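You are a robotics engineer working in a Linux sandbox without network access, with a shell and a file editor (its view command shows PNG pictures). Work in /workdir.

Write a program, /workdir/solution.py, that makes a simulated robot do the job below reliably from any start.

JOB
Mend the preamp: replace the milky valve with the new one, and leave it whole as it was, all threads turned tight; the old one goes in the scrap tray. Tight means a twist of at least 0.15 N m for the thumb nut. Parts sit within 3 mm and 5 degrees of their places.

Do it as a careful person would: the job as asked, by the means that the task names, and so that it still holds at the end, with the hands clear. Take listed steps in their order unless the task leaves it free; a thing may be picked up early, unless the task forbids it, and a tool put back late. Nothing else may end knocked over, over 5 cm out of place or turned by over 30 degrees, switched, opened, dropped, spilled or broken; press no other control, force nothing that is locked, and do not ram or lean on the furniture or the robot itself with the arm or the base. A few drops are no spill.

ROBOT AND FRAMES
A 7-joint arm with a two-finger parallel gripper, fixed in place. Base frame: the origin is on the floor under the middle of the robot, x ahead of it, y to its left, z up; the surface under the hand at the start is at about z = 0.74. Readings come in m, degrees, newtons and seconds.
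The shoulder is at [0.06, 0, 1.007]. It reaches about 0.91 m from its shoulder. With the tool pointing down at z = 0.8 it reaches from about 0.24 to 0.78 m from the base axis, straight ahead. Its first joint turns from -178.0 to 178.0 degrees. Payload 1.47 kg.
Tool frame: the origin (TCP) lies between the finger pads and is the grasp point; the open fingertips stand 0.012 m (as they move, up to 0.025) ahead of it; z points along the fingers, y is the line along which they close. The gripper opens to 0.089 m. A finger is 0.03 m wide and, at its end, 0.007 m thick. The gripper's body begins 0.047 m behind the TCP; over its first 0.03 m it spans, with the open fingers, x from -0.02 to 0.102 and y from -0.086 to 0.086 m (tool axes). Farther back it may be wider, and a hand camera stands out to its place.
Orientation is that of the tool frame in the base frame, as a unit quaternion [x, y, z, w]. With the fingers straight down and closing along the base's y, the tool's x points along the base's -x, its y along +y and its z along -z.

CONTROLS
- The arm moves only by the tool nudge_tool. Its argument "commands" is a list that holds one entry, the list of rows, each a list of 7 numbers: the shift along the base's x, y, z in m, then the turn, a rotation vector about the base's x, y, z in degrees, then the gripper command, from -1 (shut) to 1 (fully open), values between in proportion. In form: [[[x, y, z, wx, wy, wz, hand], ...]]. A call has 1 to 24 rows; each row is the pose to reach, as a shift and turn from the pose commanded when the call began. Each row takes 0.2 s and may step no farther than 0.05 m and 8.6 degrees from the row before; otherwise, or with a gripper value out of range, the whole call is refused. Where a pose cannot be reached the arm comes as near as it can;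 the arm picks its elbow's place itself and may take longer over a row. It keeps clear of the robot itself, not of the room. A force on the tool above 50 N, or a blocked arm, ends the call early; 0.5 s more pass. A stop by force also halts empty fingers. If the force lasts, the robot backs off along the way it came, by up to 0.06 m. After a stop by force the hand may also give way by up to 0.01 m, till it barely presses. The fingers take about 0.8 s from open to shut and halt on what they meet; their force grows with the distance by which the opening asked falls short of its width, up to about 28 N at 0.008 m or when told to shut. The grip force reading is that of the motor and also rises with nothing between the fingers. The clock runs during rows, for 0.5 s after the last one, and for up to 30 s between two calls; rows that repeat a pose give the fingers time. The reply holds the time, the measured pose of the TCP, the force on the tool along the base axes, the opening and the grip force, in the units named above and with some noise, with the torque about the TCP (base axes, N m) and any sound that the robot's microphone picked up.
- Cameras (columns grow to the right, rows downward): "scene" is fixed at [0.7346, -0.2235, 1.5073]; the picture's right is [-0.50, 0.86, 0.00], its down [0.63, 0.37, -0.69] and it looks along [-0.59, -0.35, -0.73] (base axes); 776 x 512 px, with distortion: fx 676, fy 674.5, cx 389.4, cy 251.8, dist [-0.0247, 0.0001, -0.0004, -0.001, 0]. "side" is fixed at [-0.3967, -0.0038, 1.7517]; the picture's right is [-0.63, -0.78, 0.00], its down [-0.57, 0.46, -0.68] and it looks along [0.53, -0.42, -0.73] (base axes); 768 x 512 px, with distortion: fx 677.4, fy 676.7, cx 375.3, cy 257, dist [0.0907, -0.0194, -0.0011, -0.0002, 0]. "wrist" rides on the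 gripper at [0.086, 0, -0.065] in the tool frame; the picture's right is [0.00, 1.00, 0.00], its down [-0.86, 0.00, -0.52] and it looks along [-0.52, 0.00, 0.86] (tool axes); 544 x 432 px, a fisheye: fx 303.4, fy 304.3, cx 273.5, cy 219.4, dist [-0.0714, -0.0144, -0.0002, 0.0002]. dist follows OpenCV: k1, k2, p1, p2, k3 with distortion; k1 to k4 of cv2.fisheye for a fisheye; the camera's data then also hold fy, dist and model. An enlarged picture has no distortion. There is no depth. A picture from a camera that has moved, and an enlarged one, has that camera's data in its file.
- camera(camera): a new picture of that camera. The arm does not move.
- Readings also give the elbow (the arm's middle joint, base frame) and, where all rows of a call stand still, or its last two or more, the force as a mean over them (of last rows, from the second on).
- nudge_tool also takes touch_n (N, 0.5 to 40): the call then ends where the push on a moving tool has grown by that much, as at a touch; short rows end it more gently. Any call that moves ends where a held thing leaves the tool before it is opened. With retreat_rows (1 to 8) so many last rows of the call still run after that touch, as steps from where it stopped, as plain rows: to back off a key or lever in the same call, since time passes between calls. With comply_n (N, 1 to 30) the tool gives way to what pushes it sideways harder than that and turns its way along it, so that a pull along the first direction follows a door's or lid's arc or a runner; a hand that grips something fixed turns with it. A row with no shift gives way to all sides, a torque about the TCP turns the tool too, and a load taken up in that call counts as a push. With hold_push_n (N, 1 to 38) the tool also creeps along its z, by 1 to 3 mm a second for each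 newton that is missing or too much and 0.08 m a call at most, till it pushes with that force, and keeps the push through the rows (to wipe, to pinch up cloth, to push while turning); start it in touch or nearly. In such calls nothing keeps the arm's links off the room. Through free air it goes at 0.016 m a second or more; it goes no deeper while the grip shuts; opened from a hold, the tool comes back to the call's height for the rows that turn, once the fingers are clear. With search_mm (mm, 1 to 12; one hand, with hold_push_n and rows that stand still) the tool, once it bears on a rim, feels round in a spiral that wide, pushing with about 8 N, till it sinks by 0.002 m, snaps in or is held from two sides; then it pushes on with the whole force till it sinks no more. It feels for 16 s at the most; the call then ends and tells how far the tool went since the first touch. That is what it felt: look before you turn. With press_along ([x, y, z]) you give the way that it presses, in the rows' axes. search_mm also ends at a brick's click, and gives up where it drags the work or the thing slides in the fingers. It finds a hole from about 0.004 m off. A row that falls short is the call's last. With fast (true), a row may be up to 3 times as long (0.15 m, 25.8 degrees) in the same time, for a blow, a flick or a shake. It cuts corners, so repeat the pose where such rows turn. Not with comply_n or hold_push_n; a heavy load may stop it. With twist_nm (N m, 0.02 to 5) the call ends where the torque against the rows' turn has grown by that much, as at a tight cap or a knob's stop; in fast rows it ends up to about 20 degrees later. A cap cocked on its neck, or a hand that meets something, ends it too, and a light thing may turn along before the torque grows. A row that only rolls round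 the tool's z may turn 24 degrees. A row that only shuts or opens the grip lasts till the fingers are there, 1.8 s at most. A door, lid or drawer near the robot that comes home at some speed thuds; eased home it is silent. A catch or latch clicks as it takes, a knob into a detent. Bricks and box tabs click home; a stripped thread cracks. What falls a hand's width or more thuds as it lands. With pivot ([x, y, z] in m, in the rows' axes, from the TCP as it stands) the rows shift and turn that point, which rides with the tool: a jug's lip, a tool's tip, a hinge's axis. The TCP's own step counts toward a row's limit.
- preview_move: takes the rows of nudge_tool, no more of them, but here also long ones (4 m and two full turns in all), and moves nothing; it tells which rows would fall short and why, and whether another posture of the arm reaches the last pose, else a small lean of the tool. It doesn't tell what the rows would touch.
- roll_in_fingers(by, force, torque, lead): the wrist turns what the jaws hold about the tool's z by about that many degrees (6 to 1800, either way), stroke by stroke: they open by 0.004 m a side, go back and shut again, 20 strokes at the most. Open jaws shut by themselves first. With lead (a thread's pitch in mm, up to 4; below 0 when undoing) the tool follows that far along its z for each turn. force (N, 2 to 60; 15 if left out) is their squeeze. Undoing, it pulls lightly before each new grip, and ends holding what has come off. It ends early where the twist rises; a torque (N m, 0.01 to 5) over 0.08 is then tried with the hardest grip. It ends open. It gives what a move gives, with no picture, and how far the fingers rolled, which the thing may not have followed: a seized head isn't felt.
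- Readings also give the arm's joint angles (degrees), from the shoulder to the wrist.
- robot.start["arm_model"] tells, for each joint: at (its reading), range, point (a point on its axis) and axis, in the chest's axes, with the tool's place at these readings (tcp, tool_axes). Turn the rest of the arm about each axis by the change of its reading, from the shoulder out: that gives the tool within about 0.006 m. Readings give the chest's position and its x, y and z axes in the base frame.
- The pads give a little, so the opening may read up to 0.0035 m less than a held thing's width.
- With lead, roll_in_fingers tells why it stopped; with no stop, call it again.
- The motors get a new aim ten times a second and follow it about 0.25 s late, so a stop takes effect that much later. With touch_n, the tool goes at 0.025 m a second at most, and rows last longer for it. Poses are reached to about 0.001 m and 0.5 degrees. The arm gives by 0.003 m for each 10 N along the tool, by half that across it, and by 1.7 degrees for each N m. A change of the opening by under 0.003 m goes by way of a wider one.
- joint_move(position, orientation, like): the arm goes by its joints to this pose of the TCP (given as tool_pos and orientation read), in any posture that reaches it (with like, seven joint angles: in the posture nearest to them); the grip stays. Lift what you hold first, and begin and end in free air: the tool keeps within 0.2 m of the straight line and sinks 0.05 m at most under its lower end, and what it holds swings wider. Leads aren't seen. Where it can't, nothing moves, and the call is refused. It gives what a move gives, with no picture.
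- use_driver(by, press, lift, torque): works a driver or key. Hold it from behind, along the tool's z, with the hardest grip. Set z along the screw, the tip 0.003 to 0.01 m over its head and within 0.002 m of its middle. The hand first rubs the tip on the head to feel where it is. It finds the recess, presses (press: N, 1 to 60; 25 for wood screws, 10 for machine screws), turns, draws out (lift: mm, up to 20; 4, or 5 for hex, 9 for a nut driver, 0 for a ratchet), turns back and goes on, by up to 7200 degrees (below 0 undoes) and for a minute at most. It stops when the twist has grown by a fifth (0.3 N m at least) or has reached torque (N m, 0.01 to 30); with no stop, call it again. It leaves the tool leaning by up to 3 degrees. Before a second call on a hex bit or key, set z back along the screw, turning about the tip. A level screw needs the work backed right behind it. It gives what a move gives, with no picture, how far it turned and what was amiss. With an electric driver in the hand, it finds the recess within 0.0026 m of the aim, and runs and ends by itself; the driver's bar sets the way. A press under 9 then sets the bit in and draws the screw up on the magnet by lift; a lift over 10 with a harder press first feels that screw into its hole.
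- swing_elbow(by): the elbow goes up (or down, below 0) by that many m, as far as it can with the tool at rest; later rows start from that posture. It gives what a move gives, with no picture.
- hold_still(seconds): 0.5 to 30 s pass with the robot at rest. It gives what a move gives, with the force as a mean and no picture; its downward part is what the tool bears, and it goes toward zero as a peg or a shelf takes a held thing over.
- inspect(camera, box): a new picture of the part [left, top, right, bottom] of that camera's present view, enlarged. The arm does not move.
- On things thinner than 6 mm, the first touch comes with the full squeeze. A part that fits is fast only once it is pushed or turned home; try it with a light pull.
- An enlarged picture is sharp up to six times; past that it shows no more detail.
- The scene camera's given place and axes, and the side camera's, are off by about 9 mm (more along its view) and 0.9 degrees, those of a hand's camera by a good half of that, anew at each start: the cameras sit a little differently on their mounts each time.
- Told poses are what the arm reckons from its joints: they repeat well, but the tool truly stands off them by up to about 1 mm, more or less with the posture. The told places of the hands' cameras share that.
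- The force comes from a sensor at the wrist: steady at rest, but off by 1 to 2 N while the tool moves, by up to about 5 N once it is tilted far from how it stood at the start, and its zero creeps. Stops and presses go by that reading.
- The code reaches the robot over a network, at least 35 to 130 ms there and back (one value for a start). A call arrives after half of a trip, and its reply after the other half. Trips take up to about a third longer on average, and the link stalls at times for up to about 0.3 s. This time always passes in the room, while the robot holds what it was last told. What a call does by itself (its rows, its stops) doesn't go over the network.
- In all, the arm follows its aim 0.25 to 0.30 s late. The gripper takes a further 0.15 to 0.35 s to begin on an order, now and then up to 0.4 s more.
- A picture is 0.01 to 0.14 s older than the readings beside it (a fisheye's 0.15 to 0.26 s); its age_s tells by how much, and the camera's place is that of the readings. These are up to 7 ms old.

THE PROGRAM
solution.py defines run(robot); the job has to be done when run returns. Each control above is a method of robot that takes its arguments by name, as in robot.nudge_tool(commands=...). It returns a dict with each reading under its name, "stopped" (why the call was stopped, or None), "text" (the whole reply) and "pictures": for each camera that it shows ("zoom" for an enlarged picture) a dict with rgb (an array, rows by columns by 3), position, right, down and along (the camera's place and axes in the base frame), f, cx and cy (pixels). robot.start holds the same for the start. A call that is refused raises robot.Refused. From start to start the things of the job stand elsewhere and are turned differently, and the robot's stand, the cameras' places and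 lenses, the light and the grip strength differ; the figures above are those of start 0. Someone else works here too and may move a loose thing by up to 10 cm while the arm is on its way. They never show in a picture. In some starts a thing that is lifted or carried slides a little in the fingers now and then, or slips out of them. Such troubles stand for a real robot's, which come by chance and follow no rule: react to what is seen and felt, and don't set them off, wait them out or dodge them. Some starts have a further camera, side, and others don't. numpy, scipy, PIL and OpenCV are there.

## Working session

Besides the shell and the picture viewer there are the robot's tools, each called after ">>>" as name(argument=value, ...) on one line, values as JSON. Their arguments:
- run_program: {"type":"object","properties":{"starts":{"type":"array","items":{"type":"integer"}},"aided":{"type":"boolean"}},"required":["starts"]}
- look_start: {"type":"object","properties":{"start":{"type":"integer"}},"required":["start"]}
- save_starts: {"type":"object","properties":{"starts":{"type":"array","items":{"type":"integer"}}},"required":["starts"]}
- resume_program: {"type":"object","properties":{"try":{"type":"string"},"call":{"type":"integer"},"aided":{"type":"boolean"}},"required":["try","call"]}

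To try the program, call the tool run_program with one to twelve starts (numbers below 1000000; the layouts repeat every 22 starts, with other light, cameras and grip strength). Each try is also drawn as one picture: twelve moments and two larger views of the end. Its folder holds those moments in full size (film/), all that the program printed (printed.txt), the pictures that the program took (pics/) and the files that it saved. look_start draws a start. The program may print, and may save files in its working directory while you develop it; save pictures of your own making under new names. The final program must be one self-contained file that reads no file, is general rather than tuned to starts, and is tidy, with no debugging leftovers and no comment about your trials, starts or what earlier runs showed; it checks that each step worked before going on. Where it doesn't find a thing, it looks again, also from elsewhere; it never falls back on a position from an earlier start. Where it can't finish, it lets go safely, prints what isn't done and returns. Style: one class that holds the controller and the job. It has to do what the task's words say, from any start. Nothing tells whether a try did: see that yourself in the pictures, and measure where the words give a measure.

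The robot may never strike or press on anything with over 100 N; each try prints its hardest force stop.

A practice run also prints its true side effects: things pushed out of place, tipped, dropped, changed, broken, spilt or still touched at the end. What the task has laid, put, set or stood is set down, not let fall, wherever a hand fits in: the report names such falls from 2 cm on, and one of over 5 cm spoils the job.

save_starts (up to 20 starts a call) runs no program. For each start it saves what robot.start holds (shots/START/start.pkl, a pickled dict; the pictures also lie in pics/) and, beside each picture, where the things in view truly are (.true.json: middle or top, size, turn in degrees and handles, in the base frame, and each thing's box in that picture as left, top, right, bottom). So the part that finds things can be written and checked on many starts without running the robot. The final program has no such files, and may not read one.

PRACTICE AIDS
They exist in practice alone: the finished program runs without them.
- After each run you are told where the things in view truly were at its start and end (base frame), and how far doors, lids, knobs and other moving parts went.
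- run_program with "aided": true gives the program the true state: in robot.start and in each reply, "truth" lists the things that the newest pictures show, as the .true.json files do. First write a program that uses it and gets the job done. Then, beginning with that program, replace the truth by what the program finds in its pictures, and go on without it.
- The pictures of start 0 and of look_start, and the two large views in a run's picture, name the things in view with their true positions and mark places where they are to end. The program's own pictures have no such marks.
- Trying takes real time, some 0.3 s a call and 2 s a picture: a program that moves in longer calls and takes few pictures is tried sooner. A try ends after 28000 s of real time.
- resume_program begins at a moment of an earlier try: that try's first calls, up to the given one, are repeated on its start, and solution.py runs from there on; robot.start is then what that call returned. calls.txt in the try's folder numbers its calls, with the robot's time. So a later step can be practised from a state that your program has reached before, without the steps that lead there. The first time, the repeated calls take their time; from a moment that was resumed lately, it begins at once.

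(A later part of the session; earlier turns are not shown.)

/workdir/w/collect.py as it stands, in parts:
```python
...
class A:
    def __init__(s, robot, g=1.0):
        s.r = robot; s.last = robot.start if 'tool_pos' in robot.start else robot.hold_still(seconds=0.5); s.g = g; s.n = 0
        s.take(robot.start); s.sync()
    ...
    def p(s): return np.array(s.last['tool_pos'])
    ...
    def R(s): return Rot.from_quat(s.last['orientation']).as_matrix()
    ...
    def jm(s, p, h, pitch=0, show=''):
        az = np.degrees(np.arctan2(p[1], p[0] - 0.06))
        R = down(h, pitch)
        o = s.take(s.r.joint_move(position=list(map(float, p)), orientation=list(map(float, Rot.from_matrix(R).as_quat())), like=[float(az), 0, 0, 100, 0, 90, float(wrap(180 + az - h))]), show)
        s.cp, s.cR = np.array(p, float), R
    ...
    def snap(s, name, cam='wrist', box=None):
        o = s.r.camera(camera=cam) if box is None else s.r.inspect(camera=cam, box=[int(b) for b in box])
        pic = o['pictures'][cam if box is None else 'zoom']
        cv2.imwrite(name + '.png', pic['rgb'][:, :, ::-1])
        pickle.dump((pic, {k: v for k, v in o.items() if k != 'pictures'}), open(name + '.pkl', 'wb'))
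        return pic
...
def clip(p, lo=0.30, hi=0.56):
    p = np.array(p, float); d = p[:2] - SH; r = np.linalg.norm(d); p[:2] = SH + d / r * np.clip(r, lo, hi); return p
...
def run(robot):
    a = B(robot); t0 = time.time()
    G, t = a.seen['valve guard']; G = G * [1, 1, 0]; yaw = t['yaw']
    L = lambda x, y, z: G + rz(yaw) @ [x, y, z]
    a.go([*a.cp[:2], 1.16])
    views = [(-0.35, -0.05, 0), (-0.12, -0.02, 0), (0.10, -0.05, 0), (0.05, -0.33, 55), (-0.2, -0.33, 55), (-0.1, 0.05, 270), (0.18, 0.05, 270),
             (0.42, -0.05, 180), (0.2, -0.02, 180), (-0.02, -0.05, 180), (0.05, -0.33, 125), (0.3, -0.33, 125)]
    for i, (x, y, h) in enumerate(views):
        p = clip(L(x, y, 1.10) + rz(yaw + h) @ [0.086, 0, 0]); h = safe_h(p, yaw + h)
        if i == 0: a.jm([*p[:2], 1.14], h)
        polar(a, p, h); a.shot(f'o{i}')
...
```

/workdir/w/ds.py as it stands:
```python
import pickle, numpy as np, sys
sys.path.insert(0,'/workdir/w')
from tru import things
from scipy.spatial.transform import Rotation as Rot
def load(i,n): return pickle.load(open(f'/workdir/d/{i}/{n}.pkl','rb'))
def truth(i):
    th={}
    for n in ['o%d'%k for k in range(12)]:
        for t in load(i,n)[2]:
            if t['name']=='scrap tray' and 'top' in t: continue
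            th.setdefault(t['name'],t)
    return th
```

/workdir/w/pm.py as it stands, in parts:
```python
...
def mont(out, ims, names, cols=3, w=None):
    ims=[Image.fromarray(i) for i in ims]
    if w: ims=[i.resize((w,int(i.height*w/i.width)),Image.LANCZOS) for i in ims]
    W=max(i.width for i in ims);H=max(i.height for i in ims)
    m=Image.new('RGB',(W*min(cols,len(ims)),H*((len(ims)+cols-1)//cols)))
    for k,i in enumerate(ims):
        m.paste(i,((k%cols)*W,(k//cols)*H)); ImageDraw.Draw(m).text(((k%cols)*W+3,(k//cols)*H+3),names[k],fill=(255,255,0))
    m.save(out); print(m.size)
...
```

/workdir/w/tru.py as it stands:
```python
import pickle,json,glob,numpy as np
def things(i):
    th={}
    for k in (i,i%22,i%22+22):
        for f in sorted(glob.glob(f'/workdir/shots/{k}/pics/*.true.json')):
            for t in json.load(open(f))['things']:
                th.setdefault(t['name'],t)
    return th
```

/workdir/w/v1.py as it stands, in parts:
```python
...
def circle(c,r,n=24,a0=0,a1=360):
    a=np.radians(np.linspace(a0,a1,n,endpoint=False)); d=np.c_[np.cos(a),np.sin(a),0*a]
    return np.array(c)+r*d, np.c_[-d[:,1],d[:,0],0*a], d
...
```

```bash
mkdir -p /workdir/src; cd /workdir; cat > src/a_head.py <<'E'
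"""Mend the preamp: swap the milky valve for the new one and close everything up again.

Lengths are in m and angles in degrees. A pose is a pair (position, rotation matrix).
The preamp's frame lies on the floor under the middle of its guard: x runs along the
guard, y from the preamp's front to its back.
"""
import itertools

import cv2
import numpy as np
from scipy.spatial.transform import Rotation

# The robot.
SHOULDER = np.array([0.06, 0.0, 1.007])
FULL_OPENING = 0.089
FINGERTIP = 0.0247          # ahead of the TCP, with the fingers nearly shut
WRIST_REACH = 0.638         # from the shoulder to the wrist joint
ROLL_LIMIT = 163.0          # of the last joint
CRUISE = 1.16               # a height of the TCP that clears everything on the bench
FINGERS_DOWN = np.diag([-1.0, 1.0, -1.0])
UP = np.array([0.0, 0.0, 1.0])

# The parts.
BENCH = 0.74
CHASSIS_TOP = BENCH + 0.046
SOCKET_TOP = BENCH + 0.059
GUARD_TOP = BENCH + 0.144
STUD_TOP = BENCH + 0.154
STUD_X, SOCKET_X = 0.068, 0.026
GUARD_HALF, GUARD_HEIGHT = (0.08, 0.026), 0.049
NUT_RADIUS, NUT_HEIGHT, THREAD_PITCH = 0.0121, 0.016, 0.0008
VALVE_RADIUS, VALVE_LENGTH = 0.0146, 0.085
BASE_RADIUS, BASE_SPAN = 0.0156, (0.013, 0.032)     # the valve's base, from the spigot's tip
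TIGHT = 0.25                # N m, with a margin over the 0.15 that is asked

# The map of the bench: its cell size and its extent in the preamp's frame.
CELL = 0.004
MAP_LOW, MAP_HIGH = np.array([-0.48, -0.36]), np.array([0.48, 0.36])

# Channel weights that make an outline a rising edge, going from the part outward.
DARK = np.array([1.0, 1.0, 1.0]) / 3
BRASS = np.array([-0.5, -0.5, 1.0])
TEAL = np.array([1.0, -0.5, -0.5])


def turn(axis, angle):
    """Rotation matrix about 'x', 'y' or 'z'."""
    c, s = np.cos(np.radians(angle)), np.sin(np.radians(angle))
    rows = {'x': [[1, 0, 0], [0, c, -s], [0, s, c]],
            'y': [[c, 0, s], [0, 1, 0], [-s, 0, c]],
            'z': [[c, -s, 0], [s, c, 0], [0, 0, 1]]}
    return np.array(rows[axis])


def wrap(angle):
    return (angle + 180) % 360 - 180


def bearing(vector):
    return np.degrees(np.arctan2(vector[1], vector[0]))


def unit(vector):
    return vector / (np.linalg.norm(vector, axis=-1, keepdims=True) + 1e-12)


def ramp(value, zero, one):
    return np.clip((value - zero) / (one - zero), 0, 1)


def tool_down(heading, pitch=0.0):
    """The fingers down and the hand camera looking along heading; a pitch raises the camera."""
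    return turn('z', heading) @ turn('y', pitch) @ FINGERS_DOWN


def heading_of(rotation):
    return bearing(rotation[:, 1]) - 90


def project(view, points, mount=None):
    """Pixels of base-frame points; mount is a further shift and turn of the camera."""
    local = (np.asarray(points) - view['position']) @ view['axes']
    if mount is not None:
        local = (local - mount[:3]) @ Rotation.from_rotvec(mount[3:]).as_matrix()
    x, y, z = local[..., 0], local[..., 1], local[..., 2]
    k = view.get('dist', np.zeros(4))
    if view.get('model') == 'fisheye':
        radius = np.hypot(x, y) + 1e-12
        angle = np.arctan2(radius, z)
        scale = np.where(angle < 1.2, angle * np.polyval([*k[3::-1], 1], angle ** 2), 9) / radius
    else:
        z = np.maximum(z, 1e-6)
        scale = np.polyval([k[1], k[0], 1], np.minimum((x * x + y * y) / (z * z), 1)) / z
    return np.stack([view['cx'] + view['f'] * x * scale,
                     view['cy'] + view.get('fy', view['f']) * y * scale], -1)


def sample(image, pixels):
    """Image values at an array of pixels; NaN outside the image."""
    grid = np.clip(pixels.reshape(-1, pixels.shape[-2], 2), -9, 9999).astype(np.float32)
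    values = cv2.remap(image, grid, None, cv2.INTER_LINEAR, borderValue=(np.nan,) * 4)
    return values.reshape(pixels.shape[:-1] + image.shape[2:])


def colour_maps(rgb, bench=None):
    """Soft maps of the materials in a picture, judged against the colour of the bench.

    Returns the maps and the bench's two log colour ratios, which are found unless given.
    """
    logs = np.log(cv2.GaussianBlur(rgb.astype(np.float32), (0, 0), 0.9) + 4)
    red, blue, light = logs[..., 0] - logs[..., 1], logs[..., 2] - logs[..., 1], logs.mean(2)
    bright = light >= np.percentile(light, 50)
    if bench is None:
        woody = bright & (red > 0.05) & (red < -0.85 * blue) & (blue < -0.2) & (blue > -0.9)
        bench = np.median([red[woody], blue[woody]], 1) if woody.any() else np.array([0.2, -0.4])
    red, blue = red - float(bench[0]), blue - float(bench[1])
    tint = ramp(np.abs(red + 0.4 * blue), 0.085, 0.05) * ramp(blue, 0.15, 0.08) * ramp(blue, -0.32, -0.22)
    lit = bright & (tint > 0.5)
    light = light - float(np.median(light[lit] if lit.any() else light[bright]))
    maps = {'wood': tint * ramp(light, -1.0, -0.7),
            'brass': ramp(blue, -0.25, -0.45) * ramp(red, 0.45, 0.3),
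            'red': ramp(red, 0.35, 0.55),
            'teal': ramp(red, -0.19, -0.25) * ramp(light, -2.2, -1.7) * ramp(blue, 0.55, 0.45),
            'dark': ramp(light, -0.6, -1.1) * ramp(red, 0.3, 0.15) * ramp(blue, -0.35, -0.2),
            'white': ramp(blue, 0.12, 0.2) * ramp(light, -0.75, -0.4) * ramp(np.abs(red + 0.12), 0.12, 0.08),
            'light': light}
    return maps, bench


def plane(centre, yaw, low, high, cell, z):
    """A level grid of base-frame points; columns run along the turned x, rows along y."""
    x, y = np.meshgrid(np.arange(low[0], high[0] + 1e-9, cell), np.arange(low[1], high[1] + 1e-9, cell))
    return np.dstack([x, y, 0 * x]) @ turn('z', yaw).T + [centre[0], centre[1], z]


def seen(views, material, points):
    """For each view, how much the points look like a material; NaN where they are not in sight."""
    return np.stack([sample(view[material], project(view, points)) for view in views])


def agreed(values, share):
    """The value that lies a share of the way up among the views that see a point."""
    count = np.isfinite(values).sum(0)
    rank = (share * np.maximum(count - 1, 0) + 0.5).astype(int)
    return np.nan_to_num(np.take_along_axis(np.sort(values, 0), rank[None], 0)[0])


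def patch(cell, yaw, half, centre=(0, 0), rounding=0.0, rim=0.0):
    """An averaging kernel over a turned, rounded rectangle, or over a rim of that width round it."""
    reach = int(np.hypot(abs(centre[0]) + half[0], abs(centre[1]) + half[1]) / cell + rim / cell) + 2
    local = plane((0, 0), -yaw, [-reach * cell] * 2, [reach * cell] * 2, cell, 0)[..., :2]
    beyond = np.abs(local - centre) - half + rounding
    distance = np.linalg.norm(np.maximum(beyond, 0), axis=2) + np.minimum(beyond.max(2), 0) - rounding
    kernel = ramp(distance, rim + cell / 2, rim - cell / 2)
    if rim:
        kernel = kernel - ramp(distance, cell / 2, -cell / 2)
    return (kernel / kernel.sum()).astype(np.float32)


def average(image, kernel):
    return cv2.filter2D(image.astype(np.float32), -1, kernel, borderType=cv2.BORDER_CONSTANT)


def peaks(score, count, apart):
    """The rows and columns of the highest peaks of a score map, some cells apart."""
    score = score.astype(np.float32)
    found = []
    for _ in range(count):
        row, column = np.unravel_index(np.argmax(score), score.shape)
        found.append((row, column))
        cv2.circle(score, (int(column), int(row)), int(apart), -9.0, -1)
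    return found


def arc(centre, radius, weights, count=16, span=(0, 360)):
    """Outline points of a level circle, a row each: point, tangent, outward way, channel weights."""
    angles = np.radians(span[0] + (span[1] - span[0]) * (np.arange(count) + 0.5) / count)
    outward = np.stack([np.cos(angles), np.sin(angles), 0 * angles], 1)
    return np.hstack([centre + radius * outward, np.cross(UP, outward), outward, np.tile(weights, (count, 1))])


def rectangle(centre, half, weights, counts):
    """Outline points of a level rectangle, with so many on each side along x and along y."""
    rows = []
    for along, side in itertools.product((0, 1), (-1, 1)):
        tangent, outward = np.eye(3)[along], side * np.eye(3)[1 - along]
        for share in (np.arange(counts[along]) + 0.5) / counts[along] * 1.8 - 0.9:
            point = centre + share * half[along] * tangent + half[1 - along] * outward
            rows.append([*point, *tangent, *outward, *weights])
    return np.array(rows)


def placed(outline, position, rotation):
    """An outline moved from its part's frame into the base frame."""
    vectors = outline[:, :9].reshape(-1, 3) @ rotation.T
    return np.hstack([vectors.reshape(-1, 9) + [*position, *[0] * 6], outline[:, 9:]])


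def nut_outline(eye):
    """A nut's top face, which is its origin, for a camera at eye: the bore and the far rim."""
    away = bearing(-eye)
    return np.vstack([arc(np.zeros(3), 0.0026, DARK, 24),
                      arc(np.zeros(3), NUT_RADIUS, BRASS, 16, (away - 70, away + 70))])


def guard_outline(eye):
    """The guard's top plate, whose middle is its origin: its rim and its slots."""
    slots = [rectangle(np.array([x, 0, 0]), (0.0019, 0.0169), DARK, (1, 2)) for x in np.linspace(-0.045, 0.045, 10)]
    return np.vstack([rectangle(np.zeros(3), np.subtract(GUARD_HALF, 0.0002), DARK, (16, 6)), *slots])


def chassis_outline(eye):
    """Those upper edges of the chassis that stand out against the bench, in the preamp's frame."""
    outline = rectangle(np.array([0, 0.02375, CHASSIS_TOP - 0.003]), (0.094, 0.05905), TEAL, (24, 16))
    outline = outline[((eye - outline[:, :3]) * outline[:, 6:9]).sum(1) < -0.004]
    for low, high in (((-0.083, -0.029, GUARD_TOP - GUARD_HEIGHT), (0.083, 0.029, GUARD_TOP + NUT_HEIGHT)),
                      ((-0.077, 0.04, CHASSIS_TOP), (-0.013, 0.078, CHASSIS_TOP + 0.049)),
                      ((0.035, 0.047, CHASSIS_TOP), (0.065, 0.078, CHASSIS_TOP + 0.043))):
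        crossings = (np.array([low, high]) - eye)[:, None] / (outline[:, :3] - eye)
        outline = outline[crossings.min(0).max(1) > crossings.max(0).min(1)]
    return outline


def socket_outline(eye):
    """A socket's top face, which is its origin: its rim and its eight pin holes."""
    away = bearing(-eye)
    pins = [arc(turn('z', angle) @ [0.00873, 0, 0], 0.0014, DARK, 6) for angle in np.arange(22.5, 360, 45)]
    return np.vstack([arc(np.zeros(3), 0.018, -DARK, 24, (away - 80, away + 80)), *pins])


def valve_outline(eye, glass=True):
    """A valve's outline for a camera at eye; its origin is the spigot's tip, its z points to the dome."""
    facing = bearing(eye)
    flank = np.degrees(np.arccos(min(1.0, BASE_RADIUS / (np.hypot(*eye[:2]) + 1e-9))))
    spread = min(flank - 5, 65) if eye[2] > BASE_SPAN[0] else 65
    rim = arc(BASE_SPAN[0] * UP, BASE_RADIUS - 0.0003, DARK, 20,
              np.array([-spread, spread]) + facing + (0 if eye[2] > BASE_SPAN[0] else 180))
    rim[:, 6:9] = 0.2 * rim[:, 6:9] * np.sign(eye[2] - BASE_SPAN[0]) - UP
    parts = [rim]
    lines = [(BASE_RADIUS, np.linspace(0.015, 0.030, 8))] + glass * [(VALVE_RADIUS, np.linspace(0.04, 0.07, 6))]
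    for (radius, heights), side in itertools.product(lines, (-1, 1)):
        outward = turn('z', facing + side * flank)[:, 0]
        parts += [[[*(radius * outward + height * UP), *UP, *outward, *DARK]] for height in heights]
    if glass:
        centre = (VALVE_LENGTH - VALVE_RADIUS) * UP
        sight = unit(eye - centre)
        across = unit(np.cross(UP, sight))
        frame = np.stack([np.cross(sight, across), -across, sight], 1)
        parts.append(placed(arc(np.zeros(3), VALVE_RADIUS, DARK, 20, (-80, 80)), centre, frame))
    return np.vstack(parts)


def find_edges(view, outline, reach, mount):
    """Looks across each outline point for its edge: pixels, normals in m a pixel, and weights."""
    points = outline[:, :3]
    pixels, ahead, outside = (project(view, points + 1e-4 * step, mount)
                              for step in (0, outline[:, 3:6], outline[:, 6:9]))
    normals = unit((ahead - pixels)[:, ::-1] * [1, -1])
    normals *= np.sign((normals * (outside - pixels)).sum(1))[:, None]
    scale = view['f'] / np.linalg.norm(points - view['position'], axis=1)
    half = int(np.ceil(max(2.0, reach * np.median(scale)) * 2))
    steps = 0.5 * np.arange(-half - 1, half + 2)
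    colours = sample(view['balanced'], pixels[:, None] + steps[:, None] * normals[:, None])
    profile = (colours * outline[:, None, 9:]).sum(2)
    slope, steps = np.nan_to_num(profile[:, 2:] - profile[:, :-2]), steps[1:-1]
    rows = np.arange(len(points))
    best = np.argmax(slope * np.exp(-0.5 * (steps / steps[-1]) ** 2), 1)
    inside = (best > 0) & (best < len(steps) - 1)
    for _ in range(3):
        best = np.clip(best, 1, len(steps) - 2)
        before, here, after = (slope[rows, best + k] for k in (-1, 0, 1))
        offset = steps[best] + 0.25 * np.clip((before - after) / np.minimum(before - 2 * here + after, -1e-6), -2, 2)
        best = best + np.argmax([before, here, after], 0) - 1
    weights = inside * ramp(here, 0.8, 3.0)
    weights[np.isnan(profile[:, half + 1])] = np.nan
    return pixels + offset[:, None] * normals, normals / scale[:, None], weights


def fit_outline(views, outline, pose, spread, reaches, calibrate=False):
    """Fits a part's outline to the edges in some views.

    spread gives the expected errors of the pose: shifts along and turns about the part's axes.
    Returns the pose, the share of the outline that lies on edges and, if asked, the camera's mount.
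    """
    scales = np.array([*spread[:3], *np.radians(spread[3:])] + calibrate * ([0.01] * 3 + [0.015] * 3))

    def unpack(state):
        change = state * scales
        rotation = pose[1] @ Rotation.from_rotvec(change[3:6]).as_matrix()
        return pose[0] + pose[1] @ change[:3], rotation, change[6:] if calibrate else None

    def misses(state):
        position, rotation, mount = unpack(state)
        return np.concatenate([
            ((project(view, shape[:, :3] @ rotation.T + position, mount) - pixels) * normals).sum(1)
            for view, shape, pixels, normals, _ in matches])

    state = np.zeros(len(scales))
    for reach in reaches:
        position, rotation, mount = unpack(state)
        shapes = [(view, outline((view['position'] - position) @ rotation)) for view in views]
        matches = [(view, shape, *find_edges(view, placed(shape, position, rotation), reach, mount))
                   for view, shape in shapes if len(shape)]
        if not matches:
            return pose, 0.0, mount
        weights = np.concatenate([match[4] for match in matches])
        noise = max(reach / 4, 0.0002)
        for _ in range(3):
            miss = misses(state)
            slopes = np.stack([(misses(state + step) - miss) / 1e-3 for step in 1e-3 * np.eye(len(state))], 1)
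            trust = np.nan_to_num(weights) / (noise ** 2 + miss ** 2) / 4
            state = state - np.linalg.solve(slopes.T @ (slopes * trust[:, None]) + np.eye(len(state)),
                                            slopes.T @ (trust * miss) + state)
    in_sight = np.isfinite(weights)
    on_edge = np.nan_to_num(weights) * (np.abs(misses(state)) < 0.7 * reaches[-1])
    position, rotation, mount = unpack(state)
    return (position, rotation), on_edge.sum() / max(in_sight.sum(), len(weights) / 3), mount
E
cat > w/dev.py <<'E'
import sys,pickle,numpy as np,cv2
sys.path.insert(0,'/workdir/w'); sys.path.insert(0,'/workdir/src')
from ds import *; from pm import mont
from a_head import *
np.set_printoptions(suppress=True,linewidth=200,precision=4)
FING=np.zeros((432,544),bool); FING[280:]=True; FING[280:400,175:370]=False
def mk(p,mount=None,bench=None,mask=True):
    v=dict(p); ax=np.stack([p['right'],p['down'],p['along']],1)
    if mount is not None: v['position']=p['position']+ax@mount[:3]; ax=ax@Rotation.from_rotvec(mount[3:]).as_matrix()
    v['axes']=ax; m,b=colour_maps(p['rgb'],bench); v.update(m); v['bench']=b
    v['balanced']=cv2.GaussianBlur(p['rgb'].astype(np.float32),(0,0),0.7)/np.exp([b[0],0,b[1]]).astype(np.float32)
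    if p.get('model')=='fisheye' and mask:
        yy,xx=np.mgrid[:432,:544]; bad=FING|(np.hypot(xx-p['cx'],yy-p['cy'])>268)
        for k in m: v[k][bad]=np.nan
    return v
E
cat > w/t6.py <<'E'
from dev import *
import time
def coarse(views,centre,half=0.6):
    c=0.006; lo,hi=[-half]*2,[half]*2
    g=lambda m,z: np.nan_to_num(np.nanmean(seen(views,m,plane(centre,0,lo,hi,c,z)),0))
    teal=g('teal',CHASSIS_TOP); dark=g('dark',GUARD_TOP); brass=g('brass',GUARD_TOP+NUT_HEIGHT); wood=g('wood',BENCH)
    best=(-9,)
    for yaw in range(0,360,6):
        n=[average(brass,patch(c,yaw,(.016,.016),(s*STUD_X,0),.016)) for s in(-1,1)]
        t=average(teal,patch(c,yaw,(.095,.06),(0,.024))); d=average(dark,patch(c,yaw,(.05,.022)))
        s=(np.minimum(*n)+.02)*(t+.02)*(d+.02)
        r,k=np.unravel_index(np.argmax(s),s.shape)
        if s[r,k]>best[0]: best=(s[r,k],np.array(centre[:2])+lo+c*np.array([k,r]),yaw,n[0][r,k],n[1][r,k],t[r,k],d[r,k])
    return best
import warnings; warnings.simplefilter('ignore')
for i in range(40):
    s=pickle.load(open(f'shots/{i}/start.pkl','rb')); g=truth(i%22)['valve guard']; o=f'{i} '
    for cams in (['scene'],['side'],['wrist']):
        b=coarse([mk(s['pictures'][k]) for k in cams],s['tool_pos'])
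        e=np.linalg.norm(b[1]-g['centre'][:2]); o+=f"| {b[0]:.3f} {e*1e3:4.0f} {wrap(b[2]-g['yaw']):4.0f} "
    print(o,end='\n' if i%2 else '     ')
E
time python3 w/t6.py
```

```text
0 | 0.279   20    0 | 0.267    7    0 | 0.005   17   12      1 | 0.305   35   -3 | 0.249    9   -3 | 0.275    5   -3 
2 | 0.268   35    3 | 0.307   16    3 | 0.019   51   57      3 | 0.284   11    3 | 0.370    8    3 | 0.228   16    3 
4 | 0.261   27    0 | 0.363   13    0 | 0.204    7    0      5 | 0.318   13    0 | 0.307    9    0 | 0.387    7    0 
6 | 0.308   14    3 | 0.283    8   -3 | 0.257    8   -3      7 | 0.309    3   -3 | 0.282    6    3 | 0.004  514 -165 
8 | 0.354   13    0 | 0.340    2    0 | 0.291   11    0      9 | 0.110  151    3 | 0.293   13   -3 | 0.236    6   -3 
10 | 0.334   38   -3 | 0.270   17    3 | 0.244    5   -3      11 | 0.296   24   -3 | 0.336    6    3 | 0.281   13    3 
12 | 0.251   33    0 | 0.220    9    0 | 0.292    5    0      13 | 0.302   22    0 | 0.250   20    0 | 0.339    2    0 
14 | 0.341   27   -3 | 0.251   20   -3 | 0.004   99  -93      15 | 0.300   24    0 | 0.326    3    0 | 0.267    3    0 
16 | 0.290   15    0 | 0.342    2    0 | 0.265    2    0      17 | 0.248   29   -3 | 0.316   11   -3 | 0.009   11   15 
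18 | 0.377   18    3 | 0.275   20   -3 | 0.019   50  -63      19 | 0.280   13    3 | 0.341   10    3 | 0.009   10    3 
20 | 0.320   22    0 | 0.401   15    0 | 0.165    3    0      21 | 0.263    5    3 | 0.358    3    3 | 0.009   24    3 
22 | 0.394    2    0 | 0.293   34    0 | 0.150    9    0      23 | 0.256   10   -3 | 0.294   10    3 | 0.066   10    9 
24 | 0.274    4    3 | 0.326   17    3 | 0.232   10   -3      25 | 0.251    8   -3 | 0.335    4   -3 | 0.334    6    3 
26 | 0.304   21    0 | 0.201   37    0 | 0.008   28   18      27 | 0.292   30    0 | 0.279   12    0 | 0.201    1    0 
28 | 0.280   20    3 | 0.338   26   -3 | 0.005   49   39      29 | 0.214   24   -3 | 0.322   23   -3 | 0.349   19   -3 
30 | 0.270   13    0 | 0.320   18    0 | 0.208   21    0      31 | 0.270   15    3 | 0.316   15    3 | 0.280    8    3 
32 | 0.233   10    3 | 0.271   13    3 | 0.009   28    9      33 | 0.247   24   -3 | 0.275    7   -3 | 0.108   60   21 
34 | 0.328    8    0 | 0.308   12    0 | 0.320    7    0      35 | 0.344   33    0 | 0.335    6    0 | 0.199    5    0 
36 | 0.338    8   -3 | 0.262   10    3 | 0.081    3   -9      37 | 0.374    5    0 | 0.325   39    0 | 0.008   29   24 
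38 | 0.235   51    0 | 0.340    5    0 | 0.252    5    0      39 | 0.265   17   -3 | 0.257    3   -3 | 0.004  510   -3 
real	0m46.302s
user	0m45.791s
sys	0m0.541s
```

```bash
cd /workdir; cat > w/t7.py <<'E'
from dev import *
import time,warnings; warnings.simplefilter('ignore')
cal=pickle.load(open('w/cal.pkl','rb'))
def whole(eye,fine=True):
    g=guard_outline(eye) if fine else rectangle(np.zeros(3),GUARD_HALF,DARK,(16,6))
    parts=[placed(g,GUARD_TOP*UP,np.eye(3)),chassis_outline(eye)]
    for s in(-1,1):
        c=np.array([s*STUD_X,0,GUARD_TOP+NUT_HEIGHT]); parts.append(placed(nut_outline(eye-c)[(0 if fine else 24):],c,np.eye(3)))
    return np.vstack(parts)
def remount(V,m):
    for v in V: v['position']=v['position']+v['axes']@m[:3]; v['axes']=v['axes']@Rotation.from_rotvec(m[3:]).as_matrix()
def carve(V,G,yaw):
    top=np.full(plane(G,yaw,MAP_LOW,MAP_HIGH,CELL,0).shape[:2],BENCH,np.float32)
    for z in np.r_[np.arange(0.744,0.80,0.008),np.arange(0.80,1.03,0.015)]:
        w=np.nan_to_num(seen(V,'wood',plane(G,yaw,MAP_LOW,MAP_HIGH,CELL,z)))
        top[(w>0.7).sum(0)<1]=z+0.008
    return top
if __name__=='__main__':
  ims=[];nm=[];rng=np.random.default_rng(0)
  for i in range(22):
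    g=truth(i)['valve guard']; G=np.array([*g['centre'][:2],0]); yaw=g['yaw']
    V=[mk(load(i,f'o{k}')[0]) for k in (0,1,2,5,6,7,8,9)]
    t=time.time()
    pose=(G+[*rng.normal(0,.004,2),0],turn('z',yaw+rng.normal(0,2)))
    pose,q0,m=fit_outline(V,lambda e:whole(e,False),pose,[.01,.01,1e-6,1e-4,1e-4,3],[.016,.01,.006,.004],True); remount(V,m)
    pose,q,m2=fit_outline(V,whole,pose,[.01,.01,1e-6,1e-4,1e-4,3],[.003,.002,.0015],True); remount(V,m2)
    d=m+m2-cal[i][6:]
    print(i,((pose[0]-G)*1e3).round(1),round(wrap(bearing(pose[1][:,0])-yaw),2),round(q0,2),round(q,2),(d[:3]*1e3).round(1),np.degrees(d[3:]).round(2),round(time.time()-t,1))
    if i in (10,17,11):
        for W in (V,V+[mk(load(i,f'o{k}')[0],m+m2) for k in (3,4,10,11)]):
            for v in W: v['wood']=cv2.erode(np.nan_to_num(v['wood']),np.ones((3,3)))
            top=carve(W,G,yaw); im=cv2.applyColorMap(np.clip((top-BENCH)/0.29*255,0,255).astype(np.uint8),cv2.COLORMAP_TURBO)[::-1,:,::-1]
            ims.append(np.ascontiguousarray(im)); nm.append(f'{i} {len(W)}')
  mont('w/m.png',ims[::2]+ims[1::2],nm[::2]+nm[1::2],3,640)
E
python3 w/t7.py
```

```text
0 [-0.6  0.  -0. ] -0.04 0.84 0.82 [-0.5 -0.3 -0.1] [0.01 0.07 0.08] 0.2
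1 [1. 1. 0.] 0.04 0.88 0.83 [-0.6 -0.1 -0.6] [-0.03  0.12  0.03] 0.2
2 [-0.2 -0.  -0. ] 0.03 0.85 0.75 [ 1.8  1.4 -1.1] [ 0.26 -0.35 -0.08] 0.2
3 [-0.2  1.1 -0. ] 0.05 0.82 0.78 [ 0.3  0.4 -1. ] [ 0.07 -0.12 -0.05] 0.2
4 [ 0.2 -0.1 -0. ] -0.0 0.84 0.73 [ 0.4 -0.5 -0.3] [-0.04 -0.07  0.03] 0.2
5 [-1.6  0.3  0. ] -0.2 0.84 0.78 [ 1.   0.7 -0.5] [ 0.14 -0.13 -0.15] 0.2
6 [-0.3  1.2  0. ] -0.03 0.79 0.73 [-1.1  0.2  0.2] [0.05 0.26 0.09] 0.2
7 [0.1 0.3 0. ] -0.03 0.77 0.75 [ 1.1 -0.  -0.5] [-0.04 -0.29  0.05] 0.2
8 [ 0.6 -0.3  0. ] -0.03 0.84 0.79 [ 0.5  0.5 -0.6] [ 0.08 -0.13  0.05] 0.2
9 [ 0.5 -0.1 -0. ] 0.01 0.79 0.76 [ 0.3  0.6 -0.1] [ 0.13 -0.03  0.06] 0.2
10 [1.6 0.1 0. ] 0.06 0.85 0.79 [ 1.2  0.1 -0.5] [ 0.02 -0.18 -0.06] 0.2
11 [ 0.3  0.6 -0. ] -0.0 0.81 0.74 [-0.7  0.3 -0.5] [0.04 0.11 0.03] 0.2
12 [-0.5 -0.  -0. ] 0.04 0.85 0.76 [1.3 0.6 0. ] [ 0.04 -0.15 -0.02] 0.2
13 [-0.1  0.2 -0. ] 0.27 0.84 0.67 [-1.4 -0.7 -1.5] [-0.23  0.37 -0.03] 0.2
14 [ 1.  -0.7 -0. ] 0.05 0.8 0.76 [ 0.6  0.7 -1.3] [ 0.17 -0.06 -0.03] 0.2
15 [ 0.8  0.9 -0. ] 0.13 0.84 0.83 [ 0.2  0.3 -0.5] [ 0.03 -0.06  0.07] 0.2
16 [0.2 0.5 0. ] 0.04 0.84 0.78 [-0.2  2.  -1.2] [0.3  0.07 0.21] 0.2
17 [1.2 0.1 0. ] 0.1 0.8 0.81 [ 0.  -0.2 -0. ] [ 0.02 -0.   -0.14] 0.2
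18 [-0.3 -0.4  0. ] 0.12 0.82 0.76 [-2.1 -1.  -0.4] [-0.21  0.43  0.21] 0.2
19 [-0.6 -0.1  0. ] -0.02 0.84 0.81 [-0.   1.1 -0.6] [ 0.2  -0.02  0.16] 0.2
20 [-1.3 -0.5  0. ] -0.06 0.89 0.82 [ 0.8  0.6 -0.3] [ 0.09 -0.11  0.01] 0.2
21 [ 0.2 -0.5 -0. ] 0.07 0.84 0.81 [ 0.5  0.4 -0.6] [ 0.04 -0.08 -0.03] 0.2
(1920, 960)
```

View /workdir/w/m.png

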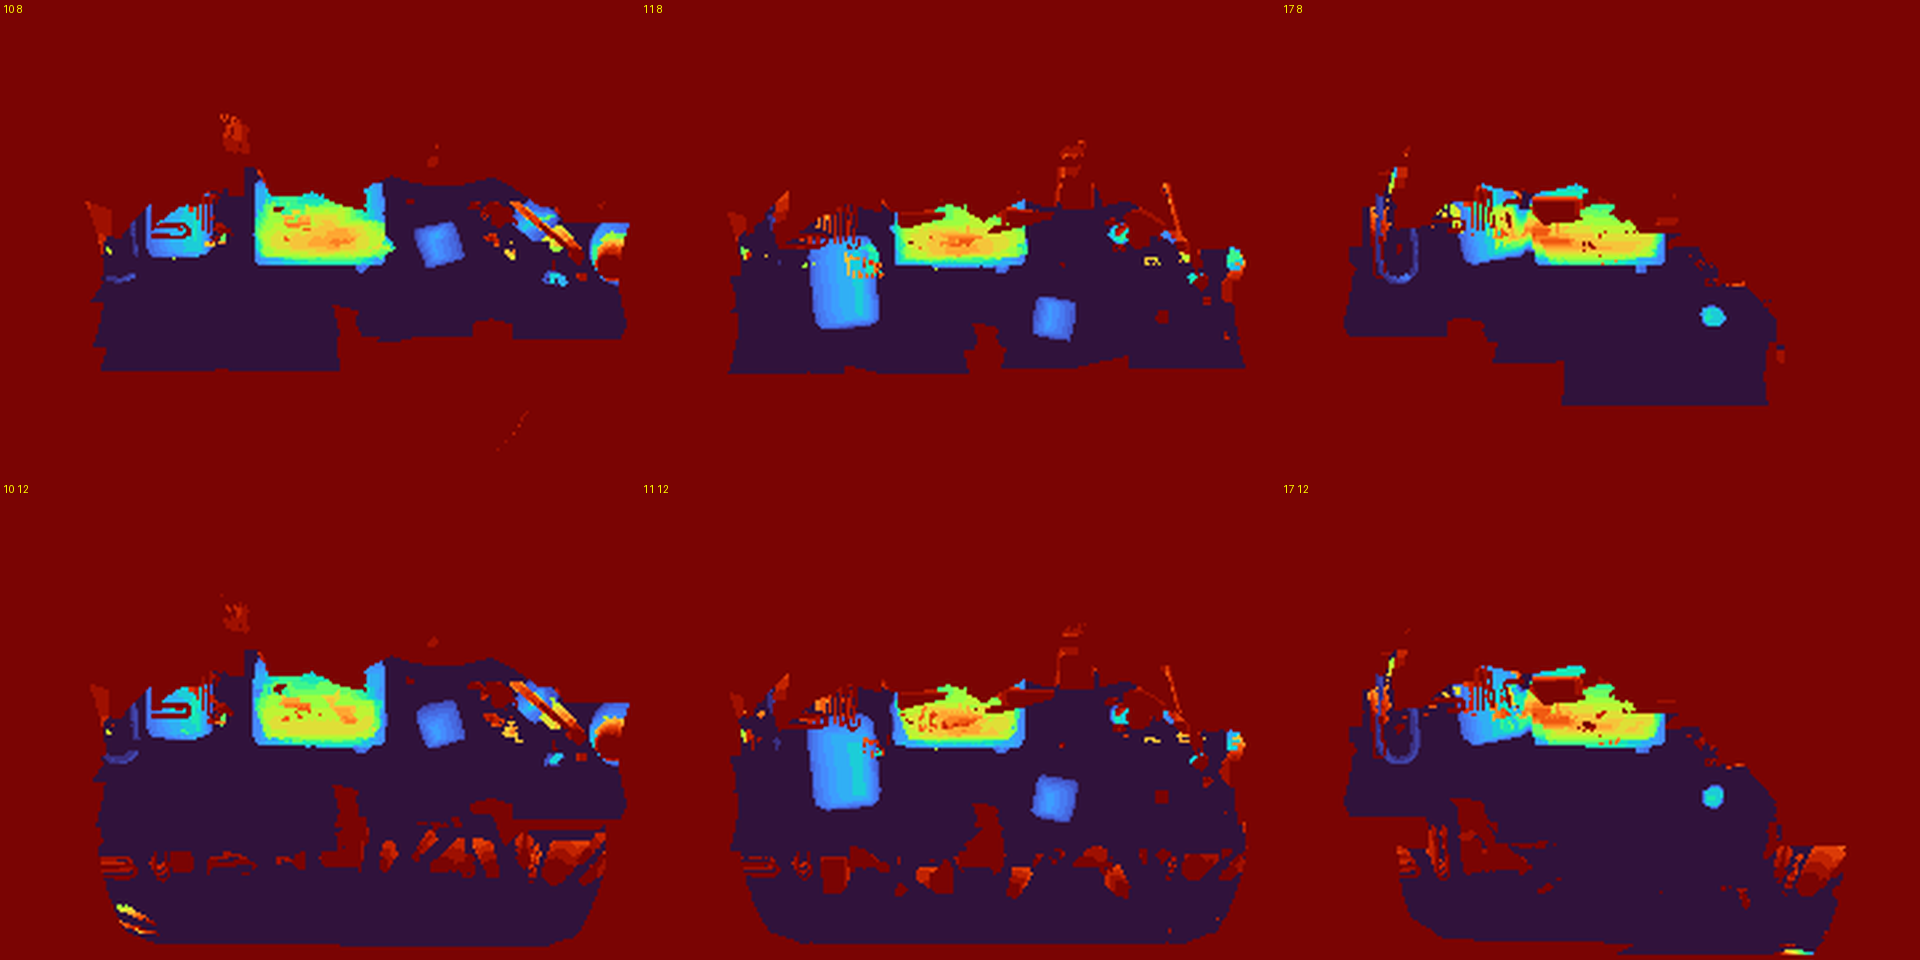

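```bash
cd /workdir; python3 - <<'E'
s=open('src/a_head.py').read()
s=s.replace("""            'teal': ramp(red, -0.19, -0.25) * ramp(light, -2.2, -1.7) * ramp(blue, 0.55, 0.45),
            'dark': ramp(light, -0.6, -1.1) * ramp(red, 0.3, 0.15) * ramp(blue, -0.35, -0.2),""","""            'teal': teal,
            'dark': ramp(light, -0.6, -1.1) * ramp(red, 0.3, 0.15) * ramp(blue, -0.35, -0.2) * (1 - teal),""")
s=s.replace("""    maps = {'wood':""","""    teal = ramp(red, -0.19, -0.25) * ramp(light, -2.2, -1.7) * ramp(blue, 0.55, 0.45)
    maps = {'wood':""")
s=s.replace('''def project(view, points, mount=None):''','''def compose(outer, inner):
    return outer[0] + outer[1] @ inner[0], outer[1] @ inner[1]


def invert(pose):
    return -pose[1].T @ pose[0], pose[1].T


def raised(pose, height):
    return pose[0] + height * UP, pose[1]


def upright(rotation):
    """The rotation after the smallest turn that stands its z upright."""
    axis = np.cross(rotation[:, 2], UP)
    angle = np.arctan2(np.linalg.norm(axis), rotation[2, 2])
    return Rotation.from_rotvec(unit(axis) * angle).as_matrix() @ rotation


def lean(rotation):
    """How far the z of a rotation is from upright."""
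    return np.degrees(np.arccos(np.clip(rotation[2, 2], -1, 1)))


def arm_posture(positions, rotations):
    """With the elbow up: the wrist's distance from the shoulder, its bend, and the last joint's angle."""
    along = rotations[..., 2]
    flange = positions - 0.247 * along - SHOULDER
    outward = unit(flange * [1, 1, 0])
    offset = outward
    for _ in range(3):
        wrist = flange - 0.076 * offset
        distance = np.linalg.norm(wrist, axis=-1)
        slope = np.arcsin(wrist[..., 2] / distance) - np.arccos(
            np.clip((distance ** 2 + 0.351 ** 2 - 0.297 ** 2) / (2 * 0.351 * distance), -1, 1))
        forearm = np.cos(slope)[..., None] * outward + np.sin(slope)[..., None] * UP
        cosine = (forearm * along).sum(-1)
        offset = unit(forearm - cosine[..., None] * along)
    bend = np.degrees(np.arccos(np.clip(cosine, -1, 1))) * np.sign((offset * (outward + UP * 0.5)).sum(-1))
    roll = np.degrees(np.arctan2(-(offset * rotations[..., 1]).sum(-1), (offset * rotations[..., 0]).sum(-1)))
    return distance, bend, roll


def within_reach(pose):
    """The pose, drawn toward the shoulder as far as the arm's length asks for."""
    position, rotation = pose
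    inward = unit((SHOULDER - position) * [1, 1, 0])
    for _ in range(4):
        position = position + inward * max(0.0, arm_posture(position, rotation)[0] - WRIST_REACH)
    return position, rotation


def box_points(low, high, spacing):
    """Points on the faces of a box."""
    ticks = [np.linspace(a, b, max(2, int(np.ceil((b - a) / spacing)) + 1)) for a, b in zip(low, high)]
    points = np.array(list(itertools.product(*ticks)))
    return points[(np.isclose(points, low) | np.isclose(points, high)).any(1)]


def hand_points(opening):
    """Points on the hand and the wrist, in the tool frame."""
    inner = opening / 2
    tip = FINGERTIP - 0.0127 * ramp(opening, 0.04, FULL_OPENING) ** 2
    finger = np.vstack([box_points((-0.015, inner, tip - 0.015), (0.015, inner + 0.008, tip), 0.008),
                        box_points((-0.015, inner, tip - 0.036), (0.015, inner + 0.015, tip - 0.015), 0.011),
                        box_points((-0.018, inner, -0.047), (0.018, inner + 0.04, tip - 0.036), 0.014)])
    return np.vstack([finger, finger * [1, -1, 1],
                      box_points((-0.02, -0.06, -0.077), (0.102, 0.06, -0.047), 0.015),
                      box_points((-0.045, -0.065, -0.15), (0.102, 0.065, -0.077), 0.025),
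                      box_points((-0.06, -0.06, -0.29), (0.06, 0.06, -0.15), 0.04)])


def project(view, points, mount=None):''')
s=s.replace('''def socket_outline(eye):''','''def preamp_outline(eye, details=True):
    """The closed preamp in its own frame; without details, only edges that have no close neighbours."""
    guard = guard_outline(eye) if details else rectangle(np.zeros(3), GUARD_HALF, DARK, (16, 6))
    parts = [chassis_outline(eye), placed(guard, GUARD_TOP * UP, np.eye(3))]
    for side in (-1, 1):
        top = np.array([side * STUD_X, 0, GUARD_TOP + NUT_HEIGHT])
        parts.append(placed(nut_outline(eye - top, details), top, np.eye(3)))
    return np.vstack(parts)


def socket_outline(eye):''')
s=s.replace('''def nut_outline(eye):
    """A nut's top face, which is its origin, for a camera at eye: the bore and the far rim."""
    away = bearing(-eye)
    return np.vstack([arc(np.zeros(3), 0.0026, DARK, 24),
                      arc(np.zeros(3), NUT_RADIUS, BRASS, 16, (away - 70, away + 70))])''','''def nut_outline(eye, bore=True):
    """A nut's top face, which is its origin, for a camera at eye: the far rim and the bore."""
    away = bearing(-eye)
    rim = arc(np.zeros(3), NUT_RADIUS, BRASS, 16, (away - 70, away + 70))
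    return np.vstack([rim, arc(np.zeros(3), 0.0026, DARK, 24)]) if bore else rim''')
open('src/a_head.py','w').write(s)
E
cat > w/t8.py <<'E'
from dev import *
import glob
err=[]
for i in range(0,22,3):
    for n in ['o0','o2','o4','o7','o11','c0','c3','v0','v2']:
        p,r,t=load(i,n); R=Rotation.from_quat(r['orientation']).as_matrix(); d,b,ro=arm_posture(np.array(r['tool_pos']),R); j=r['joint angles']
        err.append([d,b,j[5],ro,j[6],j[2],j[3]])
err=np.array(err); print(err[::7].round(2)); print(np.abs(err[:,1]-err[:,2]).max(),np.abs(wrap(err[:,3]-err[:,4])).max()); print(len(hand_points(0.03)))
p,r,t=load(0,'o1'); R=Rotation.from_quat(r['orientation']).as_matrix(); print(R.T@(p['position']-r['tool_pos']), R.T@np.stack([p['right'],p['down'],p['along']],1))
E
python3 w/t8.py; grep -h "heard\|reach\|search" runs/00[5-8]_start0/printed.txt | cut -c1-260 | sed 's/.*grip_force//' | sort | uniq | head -8
```

```text
[[   0.59  103.     90.    -48.72  -49.5    -4.6    71.7 ]
 [   0.39   89.18   77.1   -99.97 -108.9    19.3   129.7 ]
 [   0.57   91.22   78.7   150.34  146.2   -17.3    79.8 ]
 [   0.59  103.33   90.7    72.07   66.9   -25.6    71.4 ]
 [   0.59  103.53   90.5  -113.71 -115.3    -8.7    71.2 ]
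 [   0.62  101.12   88.2    99.89   98.     -6.6    57.4 ]
 [   0.48   75.12   64.7    12.85   26.5    62.2   106.9 ]
 [   0.41  101.34   89.7   111.52  122.9   -16.9   125.4 ]
 [   0.46   97.42   84.7  -121.32 -125.     12.3   113.  ]
 [   0.59  102.85   89.9   -54.36  -53.6     3.6    72.  ]
 [   0.47   87.34   74.4   -99.95 -101.1    17.7   109.5 ]]
13.110457808334019 36.91113380769656
668
[ 0.0858 -0.0002 -0.064 ] [[ 0.0019 -0.8561 -0.5168]
 [ 1.      0.0016  0.0012]
 [-0.0003 -0.5168  0.8561]]
: 27.4 | joint angles: [-77.3, 16.1, -0.5, 114.9, -0.1, 49.0, -77.5] | heard: pop 
: 27.6 | joint angles: [-48.4, 19.4, -31.6, 114.8, 13.4, 49.2, -132.6] | heard: snap | s
: 27.6 | joint angles: [-49.3, 19.2, -30.5, 114.9, 12.8, 49.0, -136.4] | heard: snap | s
: 27.6 | joint angles: [-51.3, 18.8, -28.4, 115.0, 11.8, 48.9, -145.7] | heard: sna
: 28.1 | joint angles: [-47.5, 17.5, -32.6, 113.9, 11.9, 51.7, -122.9] | heard: pop 
: 28.1 | joint angles: [-47.6, 17.7, -32.4, 113.8, 12.1, 51.8, -131.1] | heard: pop 
: 28.2 | joint angles: [-47.9, 17.6, -32.2, 113.6, 11.8, 51.8, -131.6] | heard: pop 
: 28.2 | joint angles: [-48.0, 19.4, -31.9, 114.9, 13.5, 49.1, -123.9] | heard: s
```

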